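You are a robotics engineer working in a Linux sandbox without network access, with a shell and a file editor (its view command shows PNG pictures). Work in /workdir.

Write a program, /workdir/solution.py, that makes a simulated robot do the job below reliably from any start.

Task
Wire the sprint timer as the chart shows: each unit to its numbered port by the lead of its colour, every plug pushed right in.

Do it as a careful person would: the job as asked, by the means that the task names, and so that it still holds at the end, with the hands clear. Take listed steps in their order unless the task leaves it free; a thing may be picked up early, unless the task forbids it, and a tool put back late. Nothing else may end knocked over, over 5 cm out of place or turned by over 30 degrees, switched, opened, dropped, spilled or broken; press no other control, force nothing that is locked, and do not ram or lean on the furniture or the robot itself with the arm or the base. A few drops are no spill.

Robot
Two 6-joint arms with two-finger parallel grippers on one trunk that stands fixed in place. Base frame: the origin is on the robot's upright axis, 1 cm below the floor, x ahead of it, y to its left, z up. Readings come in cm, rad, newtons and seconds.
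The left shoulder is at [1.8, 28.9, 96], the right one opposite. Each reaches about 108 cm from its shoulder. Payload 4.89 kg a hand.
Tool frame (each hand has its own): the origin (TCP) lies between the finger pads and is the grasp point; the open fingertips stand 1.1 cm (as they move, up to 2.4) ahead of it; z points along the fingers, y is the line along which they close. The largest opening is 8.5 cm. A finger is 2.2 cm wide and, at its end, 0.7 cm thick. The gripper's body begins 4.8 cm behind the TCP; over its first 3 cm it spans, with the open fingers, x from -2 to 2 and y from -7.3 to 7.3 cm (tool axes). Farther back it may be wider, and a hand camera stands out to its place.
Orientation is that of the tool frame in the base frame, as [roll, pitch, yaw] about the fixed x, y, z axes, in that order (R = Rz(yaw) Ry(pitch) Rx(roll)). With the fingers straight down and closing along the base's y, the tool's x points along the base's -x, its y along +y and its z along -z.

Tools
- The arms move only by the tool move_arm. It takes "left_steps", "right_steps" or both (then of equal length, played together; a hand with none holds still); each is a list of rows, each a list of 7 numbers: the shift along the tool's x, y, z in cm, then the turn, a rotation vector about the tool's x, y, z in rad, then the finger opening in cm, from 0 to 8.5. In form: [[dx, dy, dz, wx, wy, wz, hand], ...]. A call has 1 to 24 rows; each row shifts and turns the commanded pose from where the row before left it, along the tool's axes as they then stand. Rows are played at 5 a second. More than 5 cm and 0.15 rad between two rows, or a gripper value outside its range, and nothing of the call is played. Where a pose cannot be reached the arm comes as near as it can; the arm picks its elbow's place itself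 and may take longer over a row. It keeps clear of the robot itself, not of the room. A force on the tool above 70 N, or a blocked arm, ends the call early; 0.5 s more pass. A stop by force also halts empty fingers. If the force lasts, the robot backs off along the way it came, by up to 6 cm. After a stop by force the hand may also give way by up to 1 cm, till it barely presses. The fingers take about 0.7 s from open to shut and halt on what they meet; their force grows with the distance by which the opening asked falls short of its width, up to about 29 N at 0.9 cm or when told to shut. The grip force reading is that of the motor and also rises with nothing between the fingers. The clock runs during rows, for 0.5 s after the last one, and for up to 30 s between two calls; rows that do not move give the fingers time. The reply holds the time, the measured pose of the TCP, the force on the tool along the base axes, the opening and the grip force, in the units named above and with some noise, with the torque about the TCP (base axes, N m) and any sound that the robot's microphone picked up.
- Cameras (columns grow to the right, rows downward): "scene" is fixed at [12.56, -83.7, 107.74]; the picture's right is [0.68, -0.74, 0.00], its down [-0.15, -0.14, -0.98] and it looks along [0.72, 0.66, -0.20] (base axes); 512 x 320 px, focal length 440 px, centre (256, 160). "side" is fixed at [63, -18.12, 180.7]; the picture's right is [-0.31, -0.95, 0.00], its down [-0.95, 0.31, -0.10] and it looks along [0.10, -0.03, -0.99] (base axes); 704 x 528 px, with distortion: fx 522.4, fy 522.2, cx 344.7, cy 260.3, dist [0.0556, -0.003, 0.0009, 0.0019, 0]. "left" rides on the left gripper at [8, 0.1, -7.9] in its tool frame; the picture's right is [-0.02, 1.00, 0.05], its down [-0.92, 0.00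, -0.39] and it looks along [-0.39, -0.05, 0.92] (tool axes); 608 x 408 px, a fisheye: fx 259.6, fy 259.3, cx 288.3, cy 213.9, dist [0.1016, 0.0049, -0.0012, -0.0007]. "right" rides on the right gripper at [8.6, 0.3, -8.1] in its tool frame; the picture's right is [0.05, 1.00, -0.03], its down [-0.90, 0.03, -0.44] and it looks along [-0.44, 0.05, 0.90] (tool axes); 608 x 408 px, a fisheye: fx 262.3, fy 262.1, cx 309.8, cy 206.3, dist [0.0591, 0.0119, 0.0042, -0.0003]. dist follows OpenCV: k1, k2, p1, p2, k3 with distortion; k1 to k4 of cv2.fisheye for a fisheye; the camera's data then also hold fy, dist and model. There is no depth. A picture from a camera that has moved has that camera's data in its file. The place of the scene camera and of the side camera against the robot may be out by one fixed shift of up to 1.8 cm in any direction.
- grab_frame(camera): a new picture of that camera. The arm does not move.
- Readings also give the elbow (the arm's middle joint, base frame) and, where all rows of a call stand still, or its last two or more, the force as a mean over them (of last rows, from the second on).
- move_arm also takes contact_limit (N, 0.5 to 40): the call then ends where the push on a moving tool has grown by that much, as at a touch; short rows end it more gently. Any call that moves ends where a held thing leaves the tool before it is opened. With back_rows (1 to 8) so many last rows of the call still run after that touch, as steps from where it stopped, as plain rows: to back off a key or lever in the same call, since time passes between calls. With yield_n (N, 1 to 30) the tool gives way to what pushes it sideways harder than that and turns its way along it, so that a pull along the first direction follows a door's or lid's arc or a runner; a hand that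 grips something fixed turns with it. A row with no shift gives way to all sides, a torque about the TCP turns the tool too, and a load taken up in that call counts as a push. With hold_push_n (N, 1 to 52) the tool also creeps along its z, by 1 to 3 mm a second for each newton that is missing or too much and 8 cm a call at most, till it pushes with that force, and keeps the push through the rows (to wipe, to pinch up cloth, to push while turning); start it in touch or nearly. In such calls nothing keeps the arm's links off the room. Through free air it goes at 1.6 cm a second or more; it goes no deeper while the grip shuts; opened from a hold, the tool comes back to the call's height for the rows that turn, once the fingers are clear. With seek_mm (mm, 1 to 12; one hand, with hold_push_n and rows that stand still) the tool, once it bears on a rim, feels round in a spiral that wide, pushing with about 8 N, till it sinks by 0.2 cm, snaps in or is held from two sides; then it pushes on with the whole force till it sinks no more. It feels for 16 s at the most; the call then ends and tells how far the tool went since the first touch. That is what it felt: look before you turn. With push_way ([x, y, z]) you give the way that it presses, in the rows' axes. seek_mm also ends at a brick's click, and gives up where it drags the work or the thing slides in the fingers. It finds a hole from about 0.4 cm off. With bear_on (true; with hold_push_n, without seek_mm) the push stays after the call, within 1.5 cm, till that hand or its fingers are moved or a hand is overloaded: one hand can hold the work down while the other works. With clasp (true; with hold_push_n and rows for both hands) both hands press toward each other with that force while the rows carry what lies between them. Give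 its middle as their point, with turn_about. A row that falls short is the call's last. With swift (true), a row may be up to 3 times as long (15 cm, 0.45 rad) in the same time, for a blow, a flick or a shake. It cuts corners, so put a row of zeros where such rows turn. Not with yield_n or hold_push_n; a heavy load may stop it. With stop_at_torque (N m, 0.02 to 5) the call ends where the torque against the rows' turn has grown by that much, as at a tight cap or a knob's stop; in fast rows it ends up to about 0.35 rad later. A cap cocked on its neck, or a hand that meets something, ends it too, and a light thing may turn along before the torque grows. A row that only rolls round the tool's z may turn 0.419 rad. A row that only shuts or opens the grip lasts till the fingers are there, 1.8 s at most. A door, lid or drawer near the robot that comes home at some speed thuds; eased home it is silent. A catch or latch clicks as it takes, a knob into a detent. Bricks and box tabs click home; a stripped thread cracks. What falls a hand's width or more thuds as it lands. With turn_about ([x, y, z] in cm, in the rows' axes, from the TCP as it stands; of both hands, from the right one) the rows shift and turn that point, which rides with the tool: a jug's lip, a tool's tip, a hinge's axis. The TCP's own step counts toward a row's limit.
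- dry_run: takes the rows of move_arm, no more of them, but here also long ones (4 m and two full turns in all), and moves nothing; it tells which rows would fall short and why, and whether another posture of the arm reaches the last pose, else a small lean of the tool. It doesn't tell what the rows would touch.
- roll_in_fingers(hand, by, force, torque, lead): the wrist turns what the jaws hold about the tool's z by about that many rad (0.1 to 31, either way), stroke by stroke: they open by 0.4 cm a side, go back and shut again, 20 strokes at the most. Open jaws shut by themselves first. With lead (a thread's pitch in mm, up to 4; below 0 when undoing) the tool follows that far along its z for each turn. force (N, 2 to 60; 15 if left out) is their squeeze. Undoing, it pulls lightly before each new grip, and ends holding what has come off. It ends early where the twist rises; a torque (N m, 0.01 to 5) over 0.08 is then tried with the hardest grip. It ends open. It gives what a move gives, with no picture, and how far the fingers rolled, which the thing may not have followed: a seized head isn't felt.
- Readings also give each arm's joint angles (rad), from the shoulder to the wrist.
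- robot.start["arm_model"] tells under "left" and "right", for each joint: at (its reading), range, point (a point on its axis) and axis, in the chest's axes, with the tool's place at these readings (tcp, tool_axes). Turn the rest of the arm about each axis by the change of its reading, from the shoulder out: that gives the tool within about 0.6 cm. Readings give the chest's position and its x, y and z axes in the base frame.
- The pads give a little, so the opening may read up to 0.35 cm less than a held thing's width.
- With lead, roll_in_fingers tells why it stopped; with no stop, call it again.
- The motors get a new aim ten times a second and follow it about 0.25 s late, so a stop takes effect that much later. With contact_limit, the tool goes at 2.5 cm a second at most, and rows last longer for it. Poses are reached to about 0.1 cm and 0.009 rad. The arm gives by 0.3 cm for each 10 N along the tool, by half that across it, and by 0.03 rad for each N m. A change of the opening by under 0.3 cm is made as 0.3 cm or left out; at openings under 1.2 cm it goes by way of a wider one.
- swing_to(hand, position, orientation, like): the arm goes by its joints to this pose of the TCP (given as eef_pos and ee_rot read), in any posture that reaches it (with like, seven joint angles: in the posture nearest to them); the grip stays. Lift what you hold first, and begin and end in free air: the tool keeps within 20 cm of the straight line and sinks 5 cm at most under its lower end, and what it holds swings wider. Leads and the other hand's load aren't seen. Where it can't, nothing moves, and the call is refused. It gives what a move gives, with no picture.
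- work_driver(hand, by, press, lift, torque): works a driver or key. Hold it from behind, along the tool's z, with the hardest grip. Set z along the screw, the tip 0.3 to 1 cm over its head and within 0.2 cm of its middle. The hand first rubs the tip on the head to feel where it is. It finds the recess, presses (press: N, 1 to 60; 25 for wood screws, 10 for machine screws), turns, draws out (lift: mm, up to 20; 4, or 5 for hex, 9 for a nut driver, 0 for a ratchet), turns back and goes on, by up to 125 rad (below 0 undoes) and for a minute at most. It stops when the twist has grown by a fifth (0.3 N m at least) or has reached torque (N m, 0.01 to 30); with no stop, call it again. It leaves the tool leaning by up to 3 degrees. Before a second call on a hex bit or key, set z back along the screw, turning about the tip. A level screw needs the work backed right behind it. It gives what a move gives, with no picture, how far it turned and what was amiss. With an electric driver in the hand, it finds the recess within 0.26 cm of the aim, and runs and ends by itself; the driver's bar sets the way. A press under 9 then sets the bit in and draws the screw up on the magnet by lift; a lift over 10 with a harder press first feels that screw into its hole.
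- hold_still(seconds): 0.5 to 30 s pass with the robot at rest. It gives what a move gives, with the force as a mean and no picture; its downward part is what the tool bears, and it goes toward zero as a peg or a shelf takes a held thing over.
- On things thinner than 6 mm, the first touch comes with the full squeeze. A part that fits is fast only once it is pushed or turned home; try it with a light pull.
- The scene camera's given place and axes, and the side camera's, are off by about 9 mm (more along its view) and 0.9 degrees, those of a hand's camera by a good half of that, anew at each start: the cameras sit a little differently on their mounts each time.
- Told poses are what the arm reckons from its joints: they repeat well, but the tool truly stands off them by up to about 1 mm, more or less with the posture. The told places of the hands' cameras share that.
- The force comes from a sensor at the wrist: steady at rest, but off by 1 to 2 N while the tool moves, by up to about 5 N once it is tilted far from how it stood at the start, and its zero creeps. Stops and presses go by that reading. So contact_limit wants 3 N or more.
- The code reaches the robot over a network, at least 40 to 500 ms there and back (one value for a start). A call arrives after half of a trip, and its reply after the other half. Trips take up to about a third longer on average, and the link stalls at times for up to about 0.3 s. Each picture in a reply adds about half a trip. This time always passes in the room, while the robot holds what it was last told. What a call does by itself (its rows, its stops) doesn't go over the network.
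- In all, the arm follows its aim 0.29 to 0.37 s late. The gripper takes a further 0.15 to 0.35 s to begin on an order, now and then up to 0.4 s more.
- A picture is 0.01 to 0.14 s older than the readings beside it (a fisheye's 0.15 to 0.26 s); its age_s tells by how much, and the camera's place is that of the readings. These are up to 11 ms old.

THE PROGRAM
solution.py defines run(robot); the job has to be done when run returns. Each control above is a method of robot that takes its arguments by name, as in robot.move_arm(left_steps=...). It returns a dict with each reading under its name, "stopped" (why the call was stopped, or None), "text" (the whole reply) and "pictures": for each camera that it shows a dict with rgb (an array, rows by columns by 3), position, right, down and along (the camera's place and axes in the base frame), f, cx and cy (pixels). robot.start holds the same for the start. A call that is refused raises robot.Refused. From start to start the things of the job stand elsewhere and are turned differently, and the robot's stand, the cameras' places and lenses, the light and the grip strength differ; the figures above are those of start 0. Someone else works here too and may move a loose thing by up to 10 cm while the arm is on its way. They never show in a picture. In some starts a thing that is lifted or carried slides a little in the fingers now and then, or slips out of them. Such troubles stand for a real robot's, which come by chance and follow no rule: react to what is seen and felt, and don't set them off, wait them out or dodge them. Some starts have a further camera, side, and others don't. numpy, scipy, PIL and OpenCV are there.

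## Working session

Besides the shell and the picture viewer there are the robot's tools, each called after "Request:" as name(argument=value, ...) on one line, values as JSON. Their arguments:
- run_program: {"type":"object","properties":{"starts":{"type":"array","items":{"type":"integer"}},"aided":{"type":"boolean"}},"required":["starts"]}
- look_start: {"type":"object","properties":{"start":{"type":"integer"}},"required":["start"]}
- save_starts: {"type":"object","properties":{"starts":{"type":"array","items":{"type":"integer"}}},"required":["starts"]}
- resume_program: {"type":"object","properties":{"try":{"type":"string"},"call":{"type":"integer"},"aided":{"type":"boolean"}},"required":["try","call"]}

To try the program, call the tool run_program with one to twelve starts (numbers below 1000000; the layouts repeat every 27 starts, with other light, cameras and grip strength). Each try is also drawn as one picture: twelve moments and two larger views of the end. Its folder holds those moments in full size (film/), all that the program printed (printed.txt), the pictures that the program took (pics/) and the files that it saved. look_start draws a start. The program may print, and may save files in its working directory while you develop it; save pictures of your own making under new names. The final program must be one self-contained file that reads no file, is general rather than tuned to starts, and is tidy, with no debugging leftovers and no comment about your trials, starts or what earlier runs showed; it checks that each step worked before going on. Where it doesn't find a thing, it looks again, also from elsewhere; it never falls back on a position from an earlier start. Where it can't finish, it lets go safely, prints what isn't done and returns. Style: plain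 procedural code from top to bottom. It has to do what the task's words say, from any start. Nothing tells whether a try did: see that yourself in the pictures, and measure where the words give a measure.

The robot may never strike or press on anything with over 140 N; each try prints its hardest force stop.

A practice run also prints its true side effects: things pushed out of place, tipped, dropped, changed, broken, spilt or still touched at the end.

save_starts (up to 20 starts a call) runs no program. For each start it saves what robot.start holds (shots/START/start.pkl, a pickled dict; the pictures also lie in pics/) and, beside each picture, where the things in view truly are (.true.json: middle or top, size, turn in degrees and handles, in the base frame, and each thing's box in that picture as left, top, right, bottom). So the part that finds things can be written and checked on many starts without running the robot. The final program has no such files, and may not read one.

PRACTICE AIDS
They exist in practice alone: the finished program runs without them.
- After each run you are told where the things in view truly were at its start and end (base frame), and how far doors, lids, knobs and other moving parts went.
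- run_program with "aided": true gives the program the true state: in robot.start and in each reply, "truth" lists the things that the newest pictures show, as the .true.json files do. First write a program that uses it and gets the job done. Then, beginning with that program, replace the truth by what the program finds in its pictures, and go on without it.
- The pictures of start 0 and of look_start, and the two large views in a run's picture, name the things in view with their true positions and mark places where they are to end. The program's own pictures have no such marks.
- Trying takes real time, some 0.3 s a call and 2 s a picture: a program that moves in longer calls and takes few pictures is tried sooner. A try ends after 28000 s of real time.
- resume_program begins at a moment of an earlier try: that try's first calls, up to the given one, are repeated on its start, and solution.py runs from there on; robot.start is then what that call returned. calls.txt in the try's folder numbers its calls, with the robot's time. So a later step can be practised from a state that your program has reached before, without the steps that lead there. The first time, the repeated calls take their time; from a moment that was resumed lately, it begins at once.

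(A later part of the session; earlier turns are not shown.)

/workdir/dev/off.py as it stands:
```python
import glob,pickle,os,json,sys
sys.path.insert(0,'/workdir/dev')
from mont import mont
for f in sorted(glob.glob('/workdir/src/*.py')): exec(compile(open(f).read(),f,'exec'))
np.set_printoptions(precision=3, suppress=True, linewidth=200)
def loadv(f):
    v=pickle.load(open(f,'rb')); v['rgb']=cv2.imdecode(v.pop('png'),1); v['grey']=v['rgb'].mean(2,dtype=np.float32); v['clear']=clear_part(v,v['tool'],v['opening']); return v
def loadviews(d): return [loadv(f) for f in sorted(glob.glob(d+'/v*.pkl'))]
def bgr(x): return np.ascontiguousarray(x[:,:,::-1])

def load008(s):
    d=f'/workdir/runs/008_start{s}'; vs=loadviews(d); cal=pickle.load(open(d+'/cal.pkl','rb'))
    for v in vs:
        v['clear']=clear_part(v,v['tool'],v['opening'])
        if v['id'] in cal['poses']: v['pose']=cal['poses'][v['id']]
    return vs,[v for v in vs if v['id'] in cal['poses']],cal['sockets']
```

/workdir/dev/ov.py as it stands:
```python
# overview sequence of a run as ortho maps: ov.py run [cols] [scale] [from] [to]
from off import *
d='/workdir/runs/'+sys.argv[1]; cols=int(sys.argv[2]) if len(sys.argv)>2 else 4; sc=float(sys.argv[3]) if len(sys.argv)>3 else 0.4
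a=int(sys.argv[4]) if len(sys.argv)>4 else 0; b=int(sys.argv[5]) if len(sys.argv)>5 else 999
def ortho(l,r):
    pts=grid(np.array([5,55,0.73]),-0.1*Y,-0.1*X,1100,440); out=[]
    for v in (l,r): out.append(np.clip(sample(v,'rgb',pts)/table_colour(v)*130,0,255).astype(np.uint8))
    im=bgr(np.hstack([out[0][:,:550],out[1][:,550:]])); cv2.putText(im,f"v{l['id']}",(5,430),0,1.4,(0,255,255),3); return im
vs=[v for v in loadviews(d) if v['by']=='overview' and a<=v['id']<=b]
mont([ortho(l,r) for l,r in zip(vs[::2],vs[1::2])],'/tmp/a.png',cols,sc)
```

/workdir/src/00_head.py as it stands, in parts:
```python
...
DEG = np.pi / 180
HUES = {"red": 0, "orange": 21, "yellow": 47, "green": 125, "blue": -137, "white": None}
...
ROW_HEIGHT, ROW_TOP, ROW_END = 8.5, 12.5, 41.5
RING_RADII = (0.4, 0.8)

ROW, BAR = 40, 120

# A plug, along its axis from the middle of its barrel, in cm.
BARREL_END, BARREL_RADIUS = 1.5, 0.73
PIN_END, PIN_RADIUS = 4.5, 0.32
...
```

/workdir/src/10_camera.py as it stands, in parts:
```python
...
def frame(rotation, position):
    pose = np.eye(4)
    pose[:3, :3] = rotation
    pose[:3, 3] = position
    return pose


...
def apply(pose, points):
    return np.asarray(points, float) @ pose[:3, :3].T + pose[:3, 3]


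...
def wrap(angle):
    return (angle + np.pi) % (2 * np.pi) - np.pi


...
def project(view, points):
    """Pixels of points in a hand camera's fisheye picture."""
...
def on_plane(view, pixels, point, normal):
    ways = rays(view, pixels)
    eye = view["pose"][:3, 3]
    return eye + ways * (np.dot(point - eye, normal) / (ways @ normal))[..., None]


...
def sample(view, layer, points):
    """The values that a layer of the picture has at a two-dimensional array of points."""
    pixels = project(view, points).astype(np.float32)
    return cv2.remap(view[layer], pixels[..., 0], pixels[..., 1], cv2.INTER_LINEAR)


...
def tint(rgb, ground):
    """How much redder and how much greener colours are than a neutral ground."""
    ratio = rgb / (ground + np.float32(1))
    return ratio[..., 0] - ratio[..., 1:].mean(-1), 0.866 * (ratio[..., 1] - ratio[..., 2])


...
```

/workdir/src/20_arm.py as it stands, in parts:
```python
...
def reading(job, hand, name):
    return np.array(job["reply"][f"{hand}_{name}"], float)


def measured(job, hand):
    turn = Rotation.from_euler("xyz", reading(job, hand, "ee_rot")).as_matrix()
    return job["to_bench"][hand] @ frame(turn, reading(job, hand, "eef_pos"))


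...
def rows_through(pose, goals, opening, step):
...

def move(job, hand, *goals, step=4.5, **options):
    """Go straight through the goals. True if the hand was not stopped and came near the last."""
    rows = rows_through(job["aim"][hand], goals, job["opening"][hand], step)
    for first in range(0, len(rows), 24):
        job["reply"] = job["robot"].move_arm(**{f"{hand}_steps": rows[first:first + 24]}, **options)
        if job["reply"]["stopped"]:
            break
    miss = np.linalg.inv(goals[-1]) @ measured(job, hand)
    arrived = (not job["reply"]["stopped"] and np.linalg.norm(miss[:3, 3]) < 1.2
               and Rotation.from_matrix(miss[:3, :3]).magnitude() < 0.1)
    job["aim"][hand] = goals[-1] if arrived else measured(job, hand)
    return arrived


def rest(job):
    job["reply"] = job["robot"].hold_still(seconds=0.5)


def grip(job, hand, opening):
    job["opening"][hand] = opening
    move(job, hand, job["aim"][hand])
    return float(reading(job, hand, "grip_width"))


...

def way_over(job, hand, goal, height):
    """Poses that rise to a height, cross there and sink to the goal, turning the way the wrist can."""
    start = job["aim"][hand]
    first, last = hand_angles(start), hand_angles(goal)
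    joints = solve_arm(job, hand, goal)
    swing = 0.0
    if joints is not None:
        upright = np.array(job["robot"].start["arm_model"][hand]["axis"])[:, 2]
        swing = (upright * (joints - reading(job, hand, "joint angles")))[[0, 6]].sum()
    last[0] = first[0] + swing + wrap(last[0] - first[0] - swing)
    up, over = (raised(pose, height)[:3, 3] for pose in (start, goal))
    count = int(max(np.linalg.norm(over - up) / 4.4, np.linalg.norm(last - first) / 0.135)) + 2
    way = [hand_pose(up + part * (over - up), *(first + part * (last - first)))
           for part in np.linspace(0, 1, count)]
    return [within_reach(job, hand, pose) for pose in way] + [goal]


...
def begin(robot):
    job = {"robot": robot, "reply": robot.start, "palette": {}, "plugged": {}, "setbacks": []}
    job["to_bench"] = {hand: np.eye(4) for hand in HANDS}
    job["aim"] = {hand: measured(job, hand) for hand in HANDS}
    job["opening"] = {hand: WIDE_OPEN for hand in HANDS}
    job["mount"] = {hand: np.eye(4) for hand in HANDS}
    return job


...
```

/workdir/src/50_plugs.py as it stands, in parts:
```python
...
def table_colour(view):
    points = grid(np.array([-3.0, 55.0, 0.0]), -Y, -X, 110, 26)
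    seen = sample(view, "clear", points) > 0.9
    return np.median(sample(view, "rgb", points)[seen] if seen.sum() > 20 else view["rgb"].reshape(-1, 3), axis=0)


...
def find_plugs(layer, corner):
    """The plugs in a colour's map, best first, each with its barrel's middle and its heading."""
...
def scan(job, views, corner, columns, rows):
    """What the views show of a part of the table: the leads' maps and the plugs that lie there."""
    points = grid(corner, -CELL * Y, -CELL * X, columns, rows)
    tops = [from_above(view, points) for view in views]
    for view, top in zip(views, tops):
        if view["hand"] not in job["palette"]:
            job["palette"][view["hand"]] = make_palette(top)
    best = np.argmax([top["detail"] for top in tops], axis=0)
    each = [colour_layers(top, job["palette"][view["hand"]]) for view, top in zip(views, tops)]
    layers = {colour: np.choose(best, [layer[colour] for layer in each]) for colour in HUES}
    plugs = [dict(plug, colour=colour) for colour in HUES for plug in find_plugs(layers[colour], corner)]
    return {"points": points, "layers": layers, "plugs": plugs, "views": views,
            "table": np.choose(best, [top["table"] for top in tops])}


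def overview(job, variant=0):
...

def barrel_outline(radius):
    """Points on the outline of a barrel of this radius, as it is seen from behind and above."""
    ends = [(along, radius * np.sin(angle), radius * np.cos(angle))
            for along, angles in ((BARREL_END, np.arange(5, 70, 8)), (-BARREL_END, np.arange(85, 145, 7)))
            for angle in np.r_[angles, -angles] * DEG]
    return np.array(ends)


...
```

View /workdir/start0/pics/000_side.png

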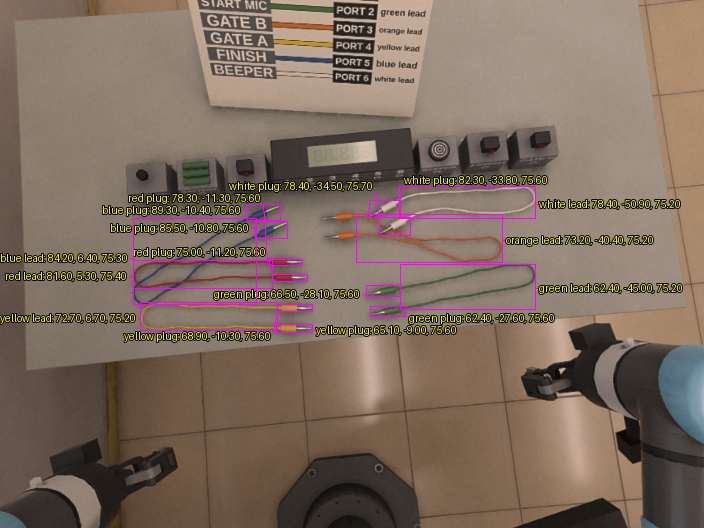

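```bash
cd /workdir/dev && python ov.py 009_start9 4 0.4 && cp /tmp/a.png /tmp/b.png && python ov.py 009_start2 4 0.4 && python lg.py 009_start9 009_start2
```

```text
== 009_start9

v19 white (-7,-4,87) s1.01 >3 right 3.0 True 0.4 -0.3 [87. 12. -8.] | w1.4 SNAP-18.5
v23 white (-3,-4,87) s0.87 >2 right 2.2 False 13.7 -0.3 [ 87. 0. -22.] | w1.29
v26 white (-10,-2,102) s0.91 >2 right 3.0 True 0.0 -0.3 [102. 12. 0.] | w1.4 SNAP-13.7
v30 blue (-12,5,-108) s1.03 >4 right 3.0 True 0.0 -0.3 [-108. 12. 0.] | w1.37 SNAP-12.5
v34 blue (-16,6,-108) s0.96 >1 right 3.0 True 0.0 -0.3 [-108. 12. 0.] | w1.37 NO0.12,6 SNAP-23.3
v38 red (-11,17,-78) s1.01 >10 left 3.0 True 0.0 -0.3 [-78. 12. 0.] | w1.4 NO0.12,6 NO0.12,6 SNAP-14.7
v42 orange (-16,-7,69) s1.02 >0 right 3.0 True 0.0 -0.3 [69. 12. 0.] | w1.37 NO0.12,6 NO0.12,6 NO0.12,6 NO0.12,6 SNAP-11.1
v46 red (-18,19,-84) s0.98 >8 left 2.3 False 12.2 2.9 [-84. -0. 0.] | w0.59
v49 red (-17,11,-84) s1.00 >8 left 3.0 True 0.0 -0.3 [-84. 12. 0.] | w1.4 SNAP-13.9
v53 yellow (-23,10,-111) s1.05 >9 left 3.0 True 0.0 -0.3 [-111. 12. 0.] | w1.4 NO0.12,6 SNAP-17.4
v57 yellow (-27,11,-111) s0.99 >5 right 3.0 True 0.0 -0.3 [-111. 12. 0.] | w1.4 SNAP-15.4
v61 orange (-19,-12,63) s0.98 >6 right 1.5 False 14.3 -3.0 [63. -0. 0.] | w0.67
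v64 orange (-16,-3,63) s0.97 >6 right 3.0 True 0.0 -0.3 [63. 12. 0.] | w1.37 SNAP-17.8
v68 green (-28,-14,60) s1.05 >11 left 2.3 False 12.2 2.9 [60. -0. 0.] | w0.59
v71 green (-25,-6,48) s0.98 >11 left 3.0 True 0.0 -0.3 [48. 12. 0.] | w1.4 SNAP-12.7
v75 green (-23,-15,-102) s0.73 >7 right 1.5 False 13.0 3.6 [-102. -0. 0.] | w0.64 NO8.0
v78 green (-16,-0,0) s1.00 >7 right 1.5 False 12.6 2.9 [-0. -0. 0.] | w0.59
v81 green (-10,5,24) s0.73 >7 right 2.3 False 12.2 2.9 [24. -0. 0.] | w0.59
v84 green (-13,11,60) s0.97 >7 left 3.0 True 0.0 -0.3 [60. 12. 0.] | w1.4 NO0.25 SNAP-18.1
== 009_start2

v19 blue (-5,17,-57) s0.98 >4 left 3.0 True 1.1 -0.7 [-57. 20. 8.] | w1.4 SNAP-19.2
v23 blue (-8,13,-18) s0.90 >1 right 2.2 True 0.6 0.1 [-18. 12. 0.] | w1.4 SNAP-22.5
v27 white (-5,-3,87) s1.05 >2 right 3.0 True 3.8 0.1 [ 79. 12. -15.] | w1.4 NO0.25 NO0.25
v31 white (-9,-4,81) s1.04 >3 right 3.0 True 0.2 -0.7 [81. 12. 0.] | w1.4 SNAP-20.3
v35 green (-23,-12,90) s1.02 >7 right 3.0 True 0.0 -0.3 [90. 12. 0.] | w1.4 thud SNAP-19.4
v39 green (-2,7,0) s0.97 >11 left 3.0 True 0.0 -0.3 [-0. 12. 0.] | w1.44 NO8.0 NO8.0
v42 green (-2,7,0) s0.97 >11 left 3.0 True 0.0 -0.3 [-0. 12. 0.] | w1.44 NO8.0 NO8.0
v45 red (-19,4,-72) s0.99 >8 left 2.2 False 12.4 -1.1 [-72. -0. 0.] | w1.4
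v48 green (-2,7,0) s0.97 >11 left 3.0 True 0.0 -0.3 [-0. 12. 0.] | w1.44 NO8.0 NO8.0
v51 yellow (-22,19,120) s1.00 >5 left 3.0 True 0.0 -0.3 [120. 12. 0.] | w1.4 SNAP-16.4
v55 yellow (-17,1,-150) s0.93 >9 left 2.2 False 31.2 -0.3 [-150. -0. 0.] | w1.4 NO8.0
v58 orange (-18,-5,84) s1.04 >6 right 3.0 True 0.2 -0.3 [84. 12. 0.] | w1.4 SNAP-16.6
v62 red (-14,-0,-102) s0.82 >10 left 2.2 False 24.8 -1.1 [-102. -0. 0.] | NO0.4,6 w1.36
v65 orange (-2,-0,3) s0.81 >0 None None |
v68 orange (-2,-0,3) s0.84 >0 None None |
v71 orange (-2,-0,3) s0.81 >0 None None |
v74 yellow (-17,2,-132) s0.80 >9 left 1.5 False 17.9 4.3 [-132. -0. 0.] | w0.64
v77 yellow (-24,-14,-96) s1.05 >9 right 3.0 True 0.0 -0.3 [-96. 12. 0.] | w1.4 NO0.25 NO0.25 SNAP-18.7
v81 red (-24,-6,-99) s1.01 >8 right 3.0 True 0.0 -0.3 [-99. 12. 0.] | w1.36 NO0.12,6 NO0.12,6 SNAP-13.0
v85 red (-17,-7,-108) s0.93 >10 left 2.3 False 12.2 2.9 [-108. -0. 0.] | w0.64
v88 red (-18,-16,-102) s0.97 >10 left 3.0 True 0.0 -0.3 [-102. 12. 0.] | w1.4 NO0.12,6 NO0.12,6 NO0.12,6 NO0.12,6 NO0.12,6 NO0.12,6 NO0.12,6 NO8.0
v92 red (-7,20,6) s0.90 >10 left 3.0 True 0.2 -0.7 [ 6. 12. 0.] | w1.4 SNAP-23.8
v96 orange (-3,-5,39) s1.04 >0 right 1.5 False 43.8 -3.0 [ 39. 28. -15.] | NO0.4,6
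v99 orange (-3,-5,39) s1.04 >0 right 1.5 False 46.6 -3.0 [ 39. 28. -15.] | w0.28
```

View /tmp/b.png

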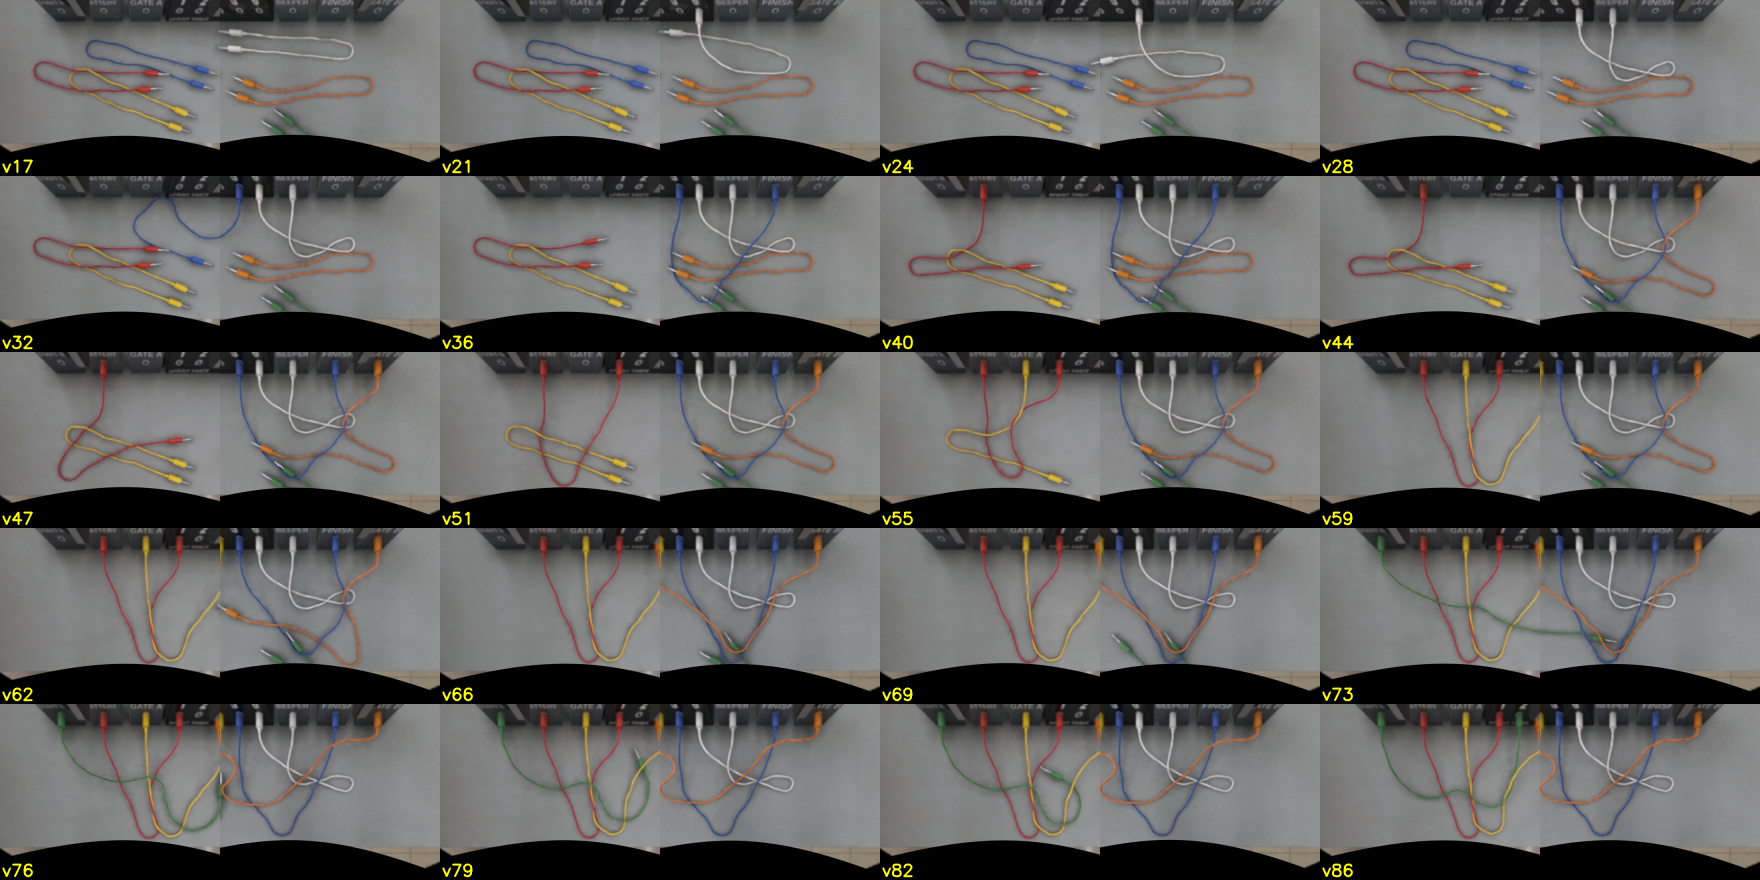

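View /tmp/a.png

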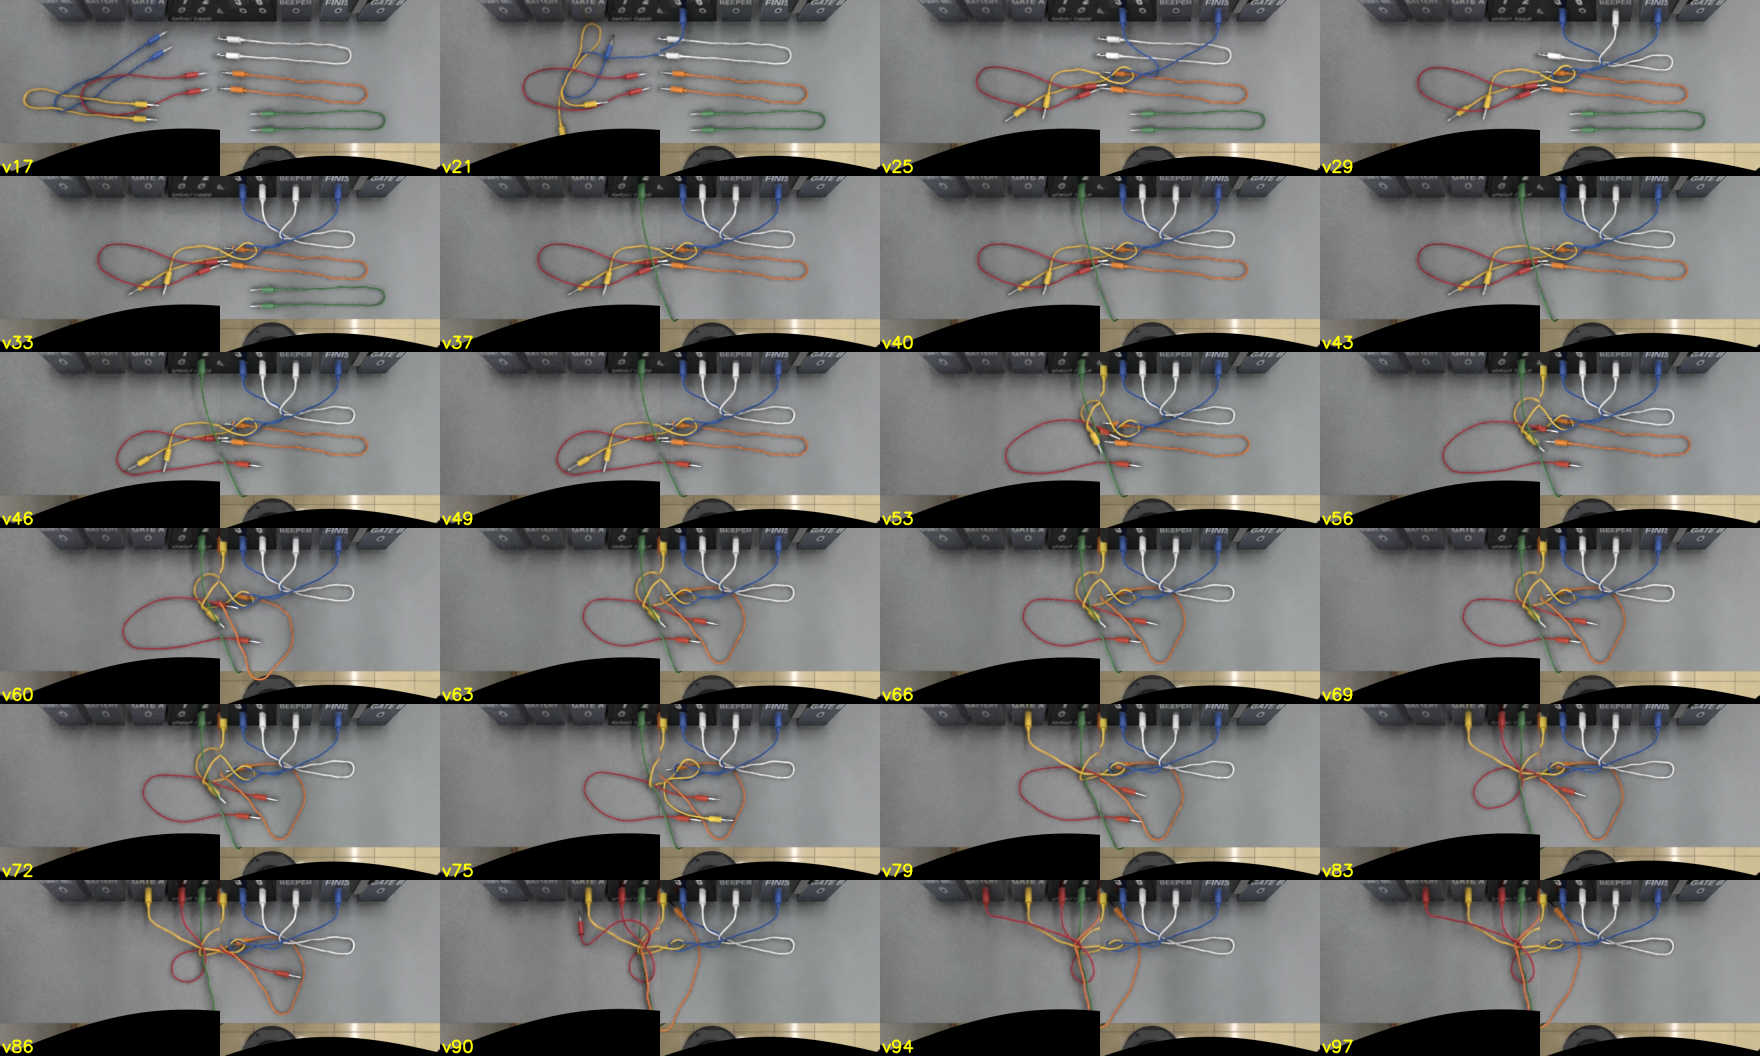

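```bash
cd /workdir && mkdir -p old && cp -r src old/src009 && python - <<'EOF'
import re
p='src/20_arm.py'; s=open(p).read()
old=s[s.index('def move(job'):s.index('def rest(job')]
new='''def miss(job, hand, pose):
    """How far the tool stands from a pose, in cm, a turn counting as the way of a point 12 cm out."""
    error = np.linalg.solve(pose, measured(job, hand))
    return max(np.linalg.norm(error[:3, 3]), 12 * Rotation.from_matrix(error[:3, :3]).magnitude())


def move(job, hand, *goals, step=4.5, pressing=False, **options):
    """Go straight through the goals. True if the hand was not stopped and came near the last."""
    rows = rows_through(job["aim"][hand], goals, job["opening"][hand], step)
    for first in range(0, len(rows), 24):
        job["reply"] = job["robot"].move_arm(**{f"{hand}_steps": rows[first:first + 24]}, **options)
        if job["reply"]["stopped"]:
            job["aim"][hand] = measured(job, hand)
            return False
    off = 0.0 if pressing else miss(job, hand, goals[-1])
    job["aim"][hand] = goals[-1] if off < 0.3 else measured(job, hand)
    return off < 1.2


def settle(job, hand, pose):
    """Take out what is left of the way to a pose in free air."""
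    for _ in range(2):
        if miss(job, hand, pose) > 0.12:
            job["aim"][hand] = measured(job, hand)
            move(job, hand, pose, step=0.5)


'''
s=s.replace(old,new)
s=s.replace('''    move(job, hand, job["aim"][hand])
    return float(reading(job, hand, "grip_width"))''','''    move(job, hand, job["aim"][hand], pressing=True)
    return float(reading(job, hand, "grip_width"))''')
s=s.replace('''turning the way the wrist can."""''','''turning late and the way the wrist can."""''')
s=s.replace("*(first + part * (last - first)))","*(first + part ** lateness * (last - first)))")
s=s.replace("def way_over(job, hand, goal, height):","def way_over(job, hand, goal, height, lateness=1):")
s=s.replace('''turning late and the way the wrist can."""''','''turning the way the wrist can."""''')
s=s.replace('''"palette": {}, "plugged": {}, "setbacks": []}''','''"palette": {}, "plugged": {}, "home": set(), "grips": []}
    job["setbacks"] = dict.fromkeys(HUES, 0)''')
open(p,'w').write(s)

p='src/50_plugs.py'; s=open(p).read()
s=s[:s.index('def barrel_outline')]
s=s.replace('''    plugs = [dict(plug, colour=colour) for colour in HUES for plug in find_plugs(layers[colour], corner)]
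''','''    plugs = [dict(plug, colour=colour) for colour in HUES for plug in find_plugs(layers[colour], corner)]
    for (index, colour), view in itertools.product(job["plugged"].items(), views):
        shown = on_plane(view, project(view, job["sockets"][index] - (BARREL_END + 0.5) * X), corner, Z)
        plugs = [plug for plug in plugs if plug["colour"] != colour or np.linalg.norm(plug["place"] - shown) > 2.5]
''')
s+='''def cord_spots(table, colour):
    """Places where the cord of this colour runs singly on the table, each with its heading."""
    points = table["points"][(table["layers"][colour] > 0.5) & table["table"]]
    spots = []
    for point in points[::5]:
        near = points[np.linalg.norm(points - point, axis=1) < 1.6]
        place = near.mean(0)
        if len(near) > 50 and place[0] > TABLE_EDGE + 3 and all(np.linalg.norm(place - spot["place"]) > 1.5 for spot in spots):
            spread, axes = np.linalg.eigh(np.cov(near[:, :2].T))
            if spread[0] < 0.06 and spread[1] > 0.6:
                spots += [{"place": place, "heading": np.arctan2(way[1], way[0]), "colour": colour}
                          for way in (axes[:, 1], -axes[:, 1])]
    return spots


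def barrel_outline(radius):
    """Points on the outline of a barrel of this radius, as it is seen from behind and above."""
    return np.array([(along, radius * np.sin(angle), radius * np.cos(angle))
                     for along, angles in ((BEVEL, np.arange(5, 70, 8)), (-BEVEL, np.arange(85, 145, 7)))
                     for angle in np.r_[angles, -angles] * DEG])


def colour_shade(job, view, colour):
    """How strongly each pixel shows a lead's colour."""
    rgb, neutral = cv2.GaussianBlur(np.float32(view["rgb"]), (0, 0), 0.6), table_colour(view)
    if HUES[colour] is None:
        return np.float32(np.maximum((rgb / neutral).min(2) - 0.3, 0))
    red, green = tint(rgb, neutral)
    palette = job["palette"][view["hand"]]
    off = wrap(np.arctan2(green, red) - HUES[colour] * DEG - palette["shift"])
    return np.float32(np.hypot(red, green) * (np.abs(off) < 0.6) / palette[colour])


def fit_barrel(job, views, poses, colour, middle, spans):
    """How a barrel is slid, raised and pitched from its pose in each view, and how well they bear that out."""
    for view in views:
        view["shade"] = colour_shade(job, view, colour)
    for scale in (1.0, 0.2):
        trials = middle + scale * np.array(spans) * list(itertools.product(np.linspace(-1, 1, 25), repeat=3))
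        turns = Rotation.from_rotvec(np.outer(-trials[:, 2], Y)).as_matrix()
        shifts = np.outer(trials[:, 0], X) + np.outer(trials[:, 1], Z)
        outlines = [barrel_outline(BARREL_RADIUS + extra) @ turns.transpose(0, 2, 1) + shifts[:, None] for extra in (-0.07, 0.07)]
        inner, outer = (np.min([sample(view, "shade", apply(pose, outline)) for view, pose in zip(views, poses)], axis=0)
                        for outline in outlines)
        support = np.tanh(4 * (inner - outer)).mean(1)
        best = np.argmax(support - 0.03 * np.log1p((trials / (0.1, 0.15, 0.07)) ** 2).sum(1))
        middle = trials[best]
    return frame(turns[best], shifts[best]), support[best]
'''
open(p,'w').write(s)

p='src/00_head.py'; s=open(p).read()
s=s.replace("BARREL_END, BARREL_RADIUS = 1.5, 0.73","BARREL_END, BEVEL, BARREL_RADIUS = 1.5, 1.39, 0.73")
s=s.replace("RING_RADII = (0.4, 0.8)\n","RING_RADII = (0.4, 0.8)\nTABLE_EDGE = -32.0\nCORD_LENGTH = 56.0\n")
open(p,'w').write(s)
EOF
grep -n "mv" runs/009_start9/log.txt | sed -n 38,56p | cut -c1-260
```

```text
60:   mv r ok {'step': 1.5} [-2.75, -10.85, 15.5] t=142.9 p=[74.16, -18.46, 90.0] a=[0.2, 12.0, -0.2] F=[0.2, 0.6, 0.2] M=[-0.06, 0.04, -0.02] w=2.97 g=0.0  
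61:   mv r ok  [-2.75, -10.85, 15.5] t=144.0 p=[74.15, -18.46, 90.0] a=[0.2, 12.0, -0.3] F=[0.2, 0.8, 0.4] M=[-0.1, 0.04, -0.03] w=2.97 g=0.0  
62:   mv r ok  [-14.0, -19.0, 25.0] t=147.1 p=[62.58, -26.2, 99.49] a=[0.3, 0.2, 0.2] F=[0.2, 0.1, -0.1] M=[-0.01, 0.04, -0.01] w=8.51 g=0.1  
63:   mv l ok  [-20.0, 52.0, 30.0] t=148.2 p=[59.46, 45.02, 104.2] a=[-0.1, -0.1, 0.0] F=[0.3, -0.3, 0.2] M=[0.03, 0.05, 0.0] w=8.51 g=0.0  
64:   mv l ok  [-14.0, 19.0, 25.0] t=151.3 p=[64.08, 11.85, 99.27] a=[-0.1, -0.1, -0.0] F=[-0.1, 0.0, 0.4] M=[-0.02, -0.01, 0.02] w=8.51 g=0.0  
67:   mv l ok  [-20.0, 52.0, 30.0] t=160.6 p=[59.48, 45.02, 104.18] a=[-0.1, -0.1, -0.1] F=[-0.7, -0.4, 0.8] M=[0.05, -0.11, 0.0] w=8.51 g=0.1  
68:   mv r ok  [-2.07, 2.25, 15.5] t=164.1 p=[75.31, -5.4, 90.05] a=[81.2, -0.0, -0.3] F=[-1.0, -0.3, 0.1] M=[0.04, -0.15, -0.01] w=8.51 g=0.0  
71:   mv r ok  [-5.15, -4.33, 5.53] t=169.3 p=[71.98, -11.9, 80.09] a=[86.9, -0.1, -21.9] F=[0.0, 1.8, 1.0] M=[-0.22, 0.04, -0.08] w=2.24 g=0.1  
72:   mv r ok {'step': 0.4, 'contact_limit': 6} [-4.03, -4.39, 2.75] t=171.9 p=[73.12, -12.0, 77.32] a=[86.9, -0.1, -21.9] F=[0.0, 2.0, 1.3] M=[-0.26, 0.06, -0.09] w=2.24 g=0.0  
73:   mv r ok  [-4.03, -4.39, 2.75] t=173.0 p=[73.12, -11.99, 77.34] a=[86.9, -0.0, -21.9] F=[0.1, 1.7, 1.1] M=[-0.23, 0.06, -0.08] w=2.24 g=0.0  
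74:   mv r ok  [-4.03, -4.39, 2.75] t=174.7 p=[73.12, -11.99, 77.36] a=[86.9, -0.1, -22.0] F=[0.1, 1.1, 1.3] M=[-0.17, 0.02, -0.05] w=1.29 g=38.6  
75:   mv r ok {'contact_limit': 8.0} [-9.81, -2.3, 3.39] t=179.0 p=[67.4, -9.59, 77.99] a=[122.1, -0.0, 0.0] F=[-0.4, 0.1, 0.4] M=[-0.02, -0.06, 0.0] w=1.29 g=39.0  
76:   mv r ok {'contact_limit': 5} [-9.81, -2.3, 3.39] t=180.1 p=[67.4, -9.6, 77.98] a=[122.1, -0.0, 0.0] F=[0.0, 0.1, 0.2] M=[-0.02, -0.01, 0.0] w=1.29 g=38.5  
77:   mv r ok  [-9.81, -2.3, 3.39] t=181.6 p=[67.4, -9.6, 77.99] a=[122.1, -0.0, 0.0] F=[-0.4, -0.3, 1.0] M=[0.04, -0.06, 0.01] w=3.05 g=0.0  
78:   mv r ok {'step': 1.5} [-9.82, -2.29, 15.5] t=184.5 p=[67.4, -9.64, 90.07] a=[122.1, -0.0, 0.0] F=[-0.4, 0.0, -0.4] M=[0.0, -0.04, -0.01] w=3.05 g=0.1  
79:   mv r ok  [-9.82, -2.29, 15.5] t=185.6 p=[67.4, -9.63, 90.06] a=[122.1, -0.0, 0.0] F=[-0.2, 0.2, -0.7] M=[-0.03, -0.02, -0.02] w=3.05 g=0.1  
80:   mv r ok  [-14.0, -19.0, 25.0] t=191.2 p=[62.55, -26.14, 99.56] a=[0.2, 0.0, 0.1] F=[0.4, 0.5, 0.4] M=[-0.06, 0.08, -0.02] w=8.51 g=0.2  
81:   mv l ok  [-20.0, 52.0, 30.0] t=192.2 p=[59.47, 45.06, 104.19] a=[-0.1, -0.1, -0.0] F=[-0.1, -0.6, 0.8] M=[0.1, -0.01, 0.0] w=8.51 g=0.1  
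82:   mv l ok  [-14.0, 19.0, 25.0] t=195.2 p=[64.14, 11.81, 99.29] a=[-0.1, -0.1, -0.0] F=[0.0, -0.1, 0.8] M=[0.01, 0.0, 0.01] w=8.51 g=0.0  
```

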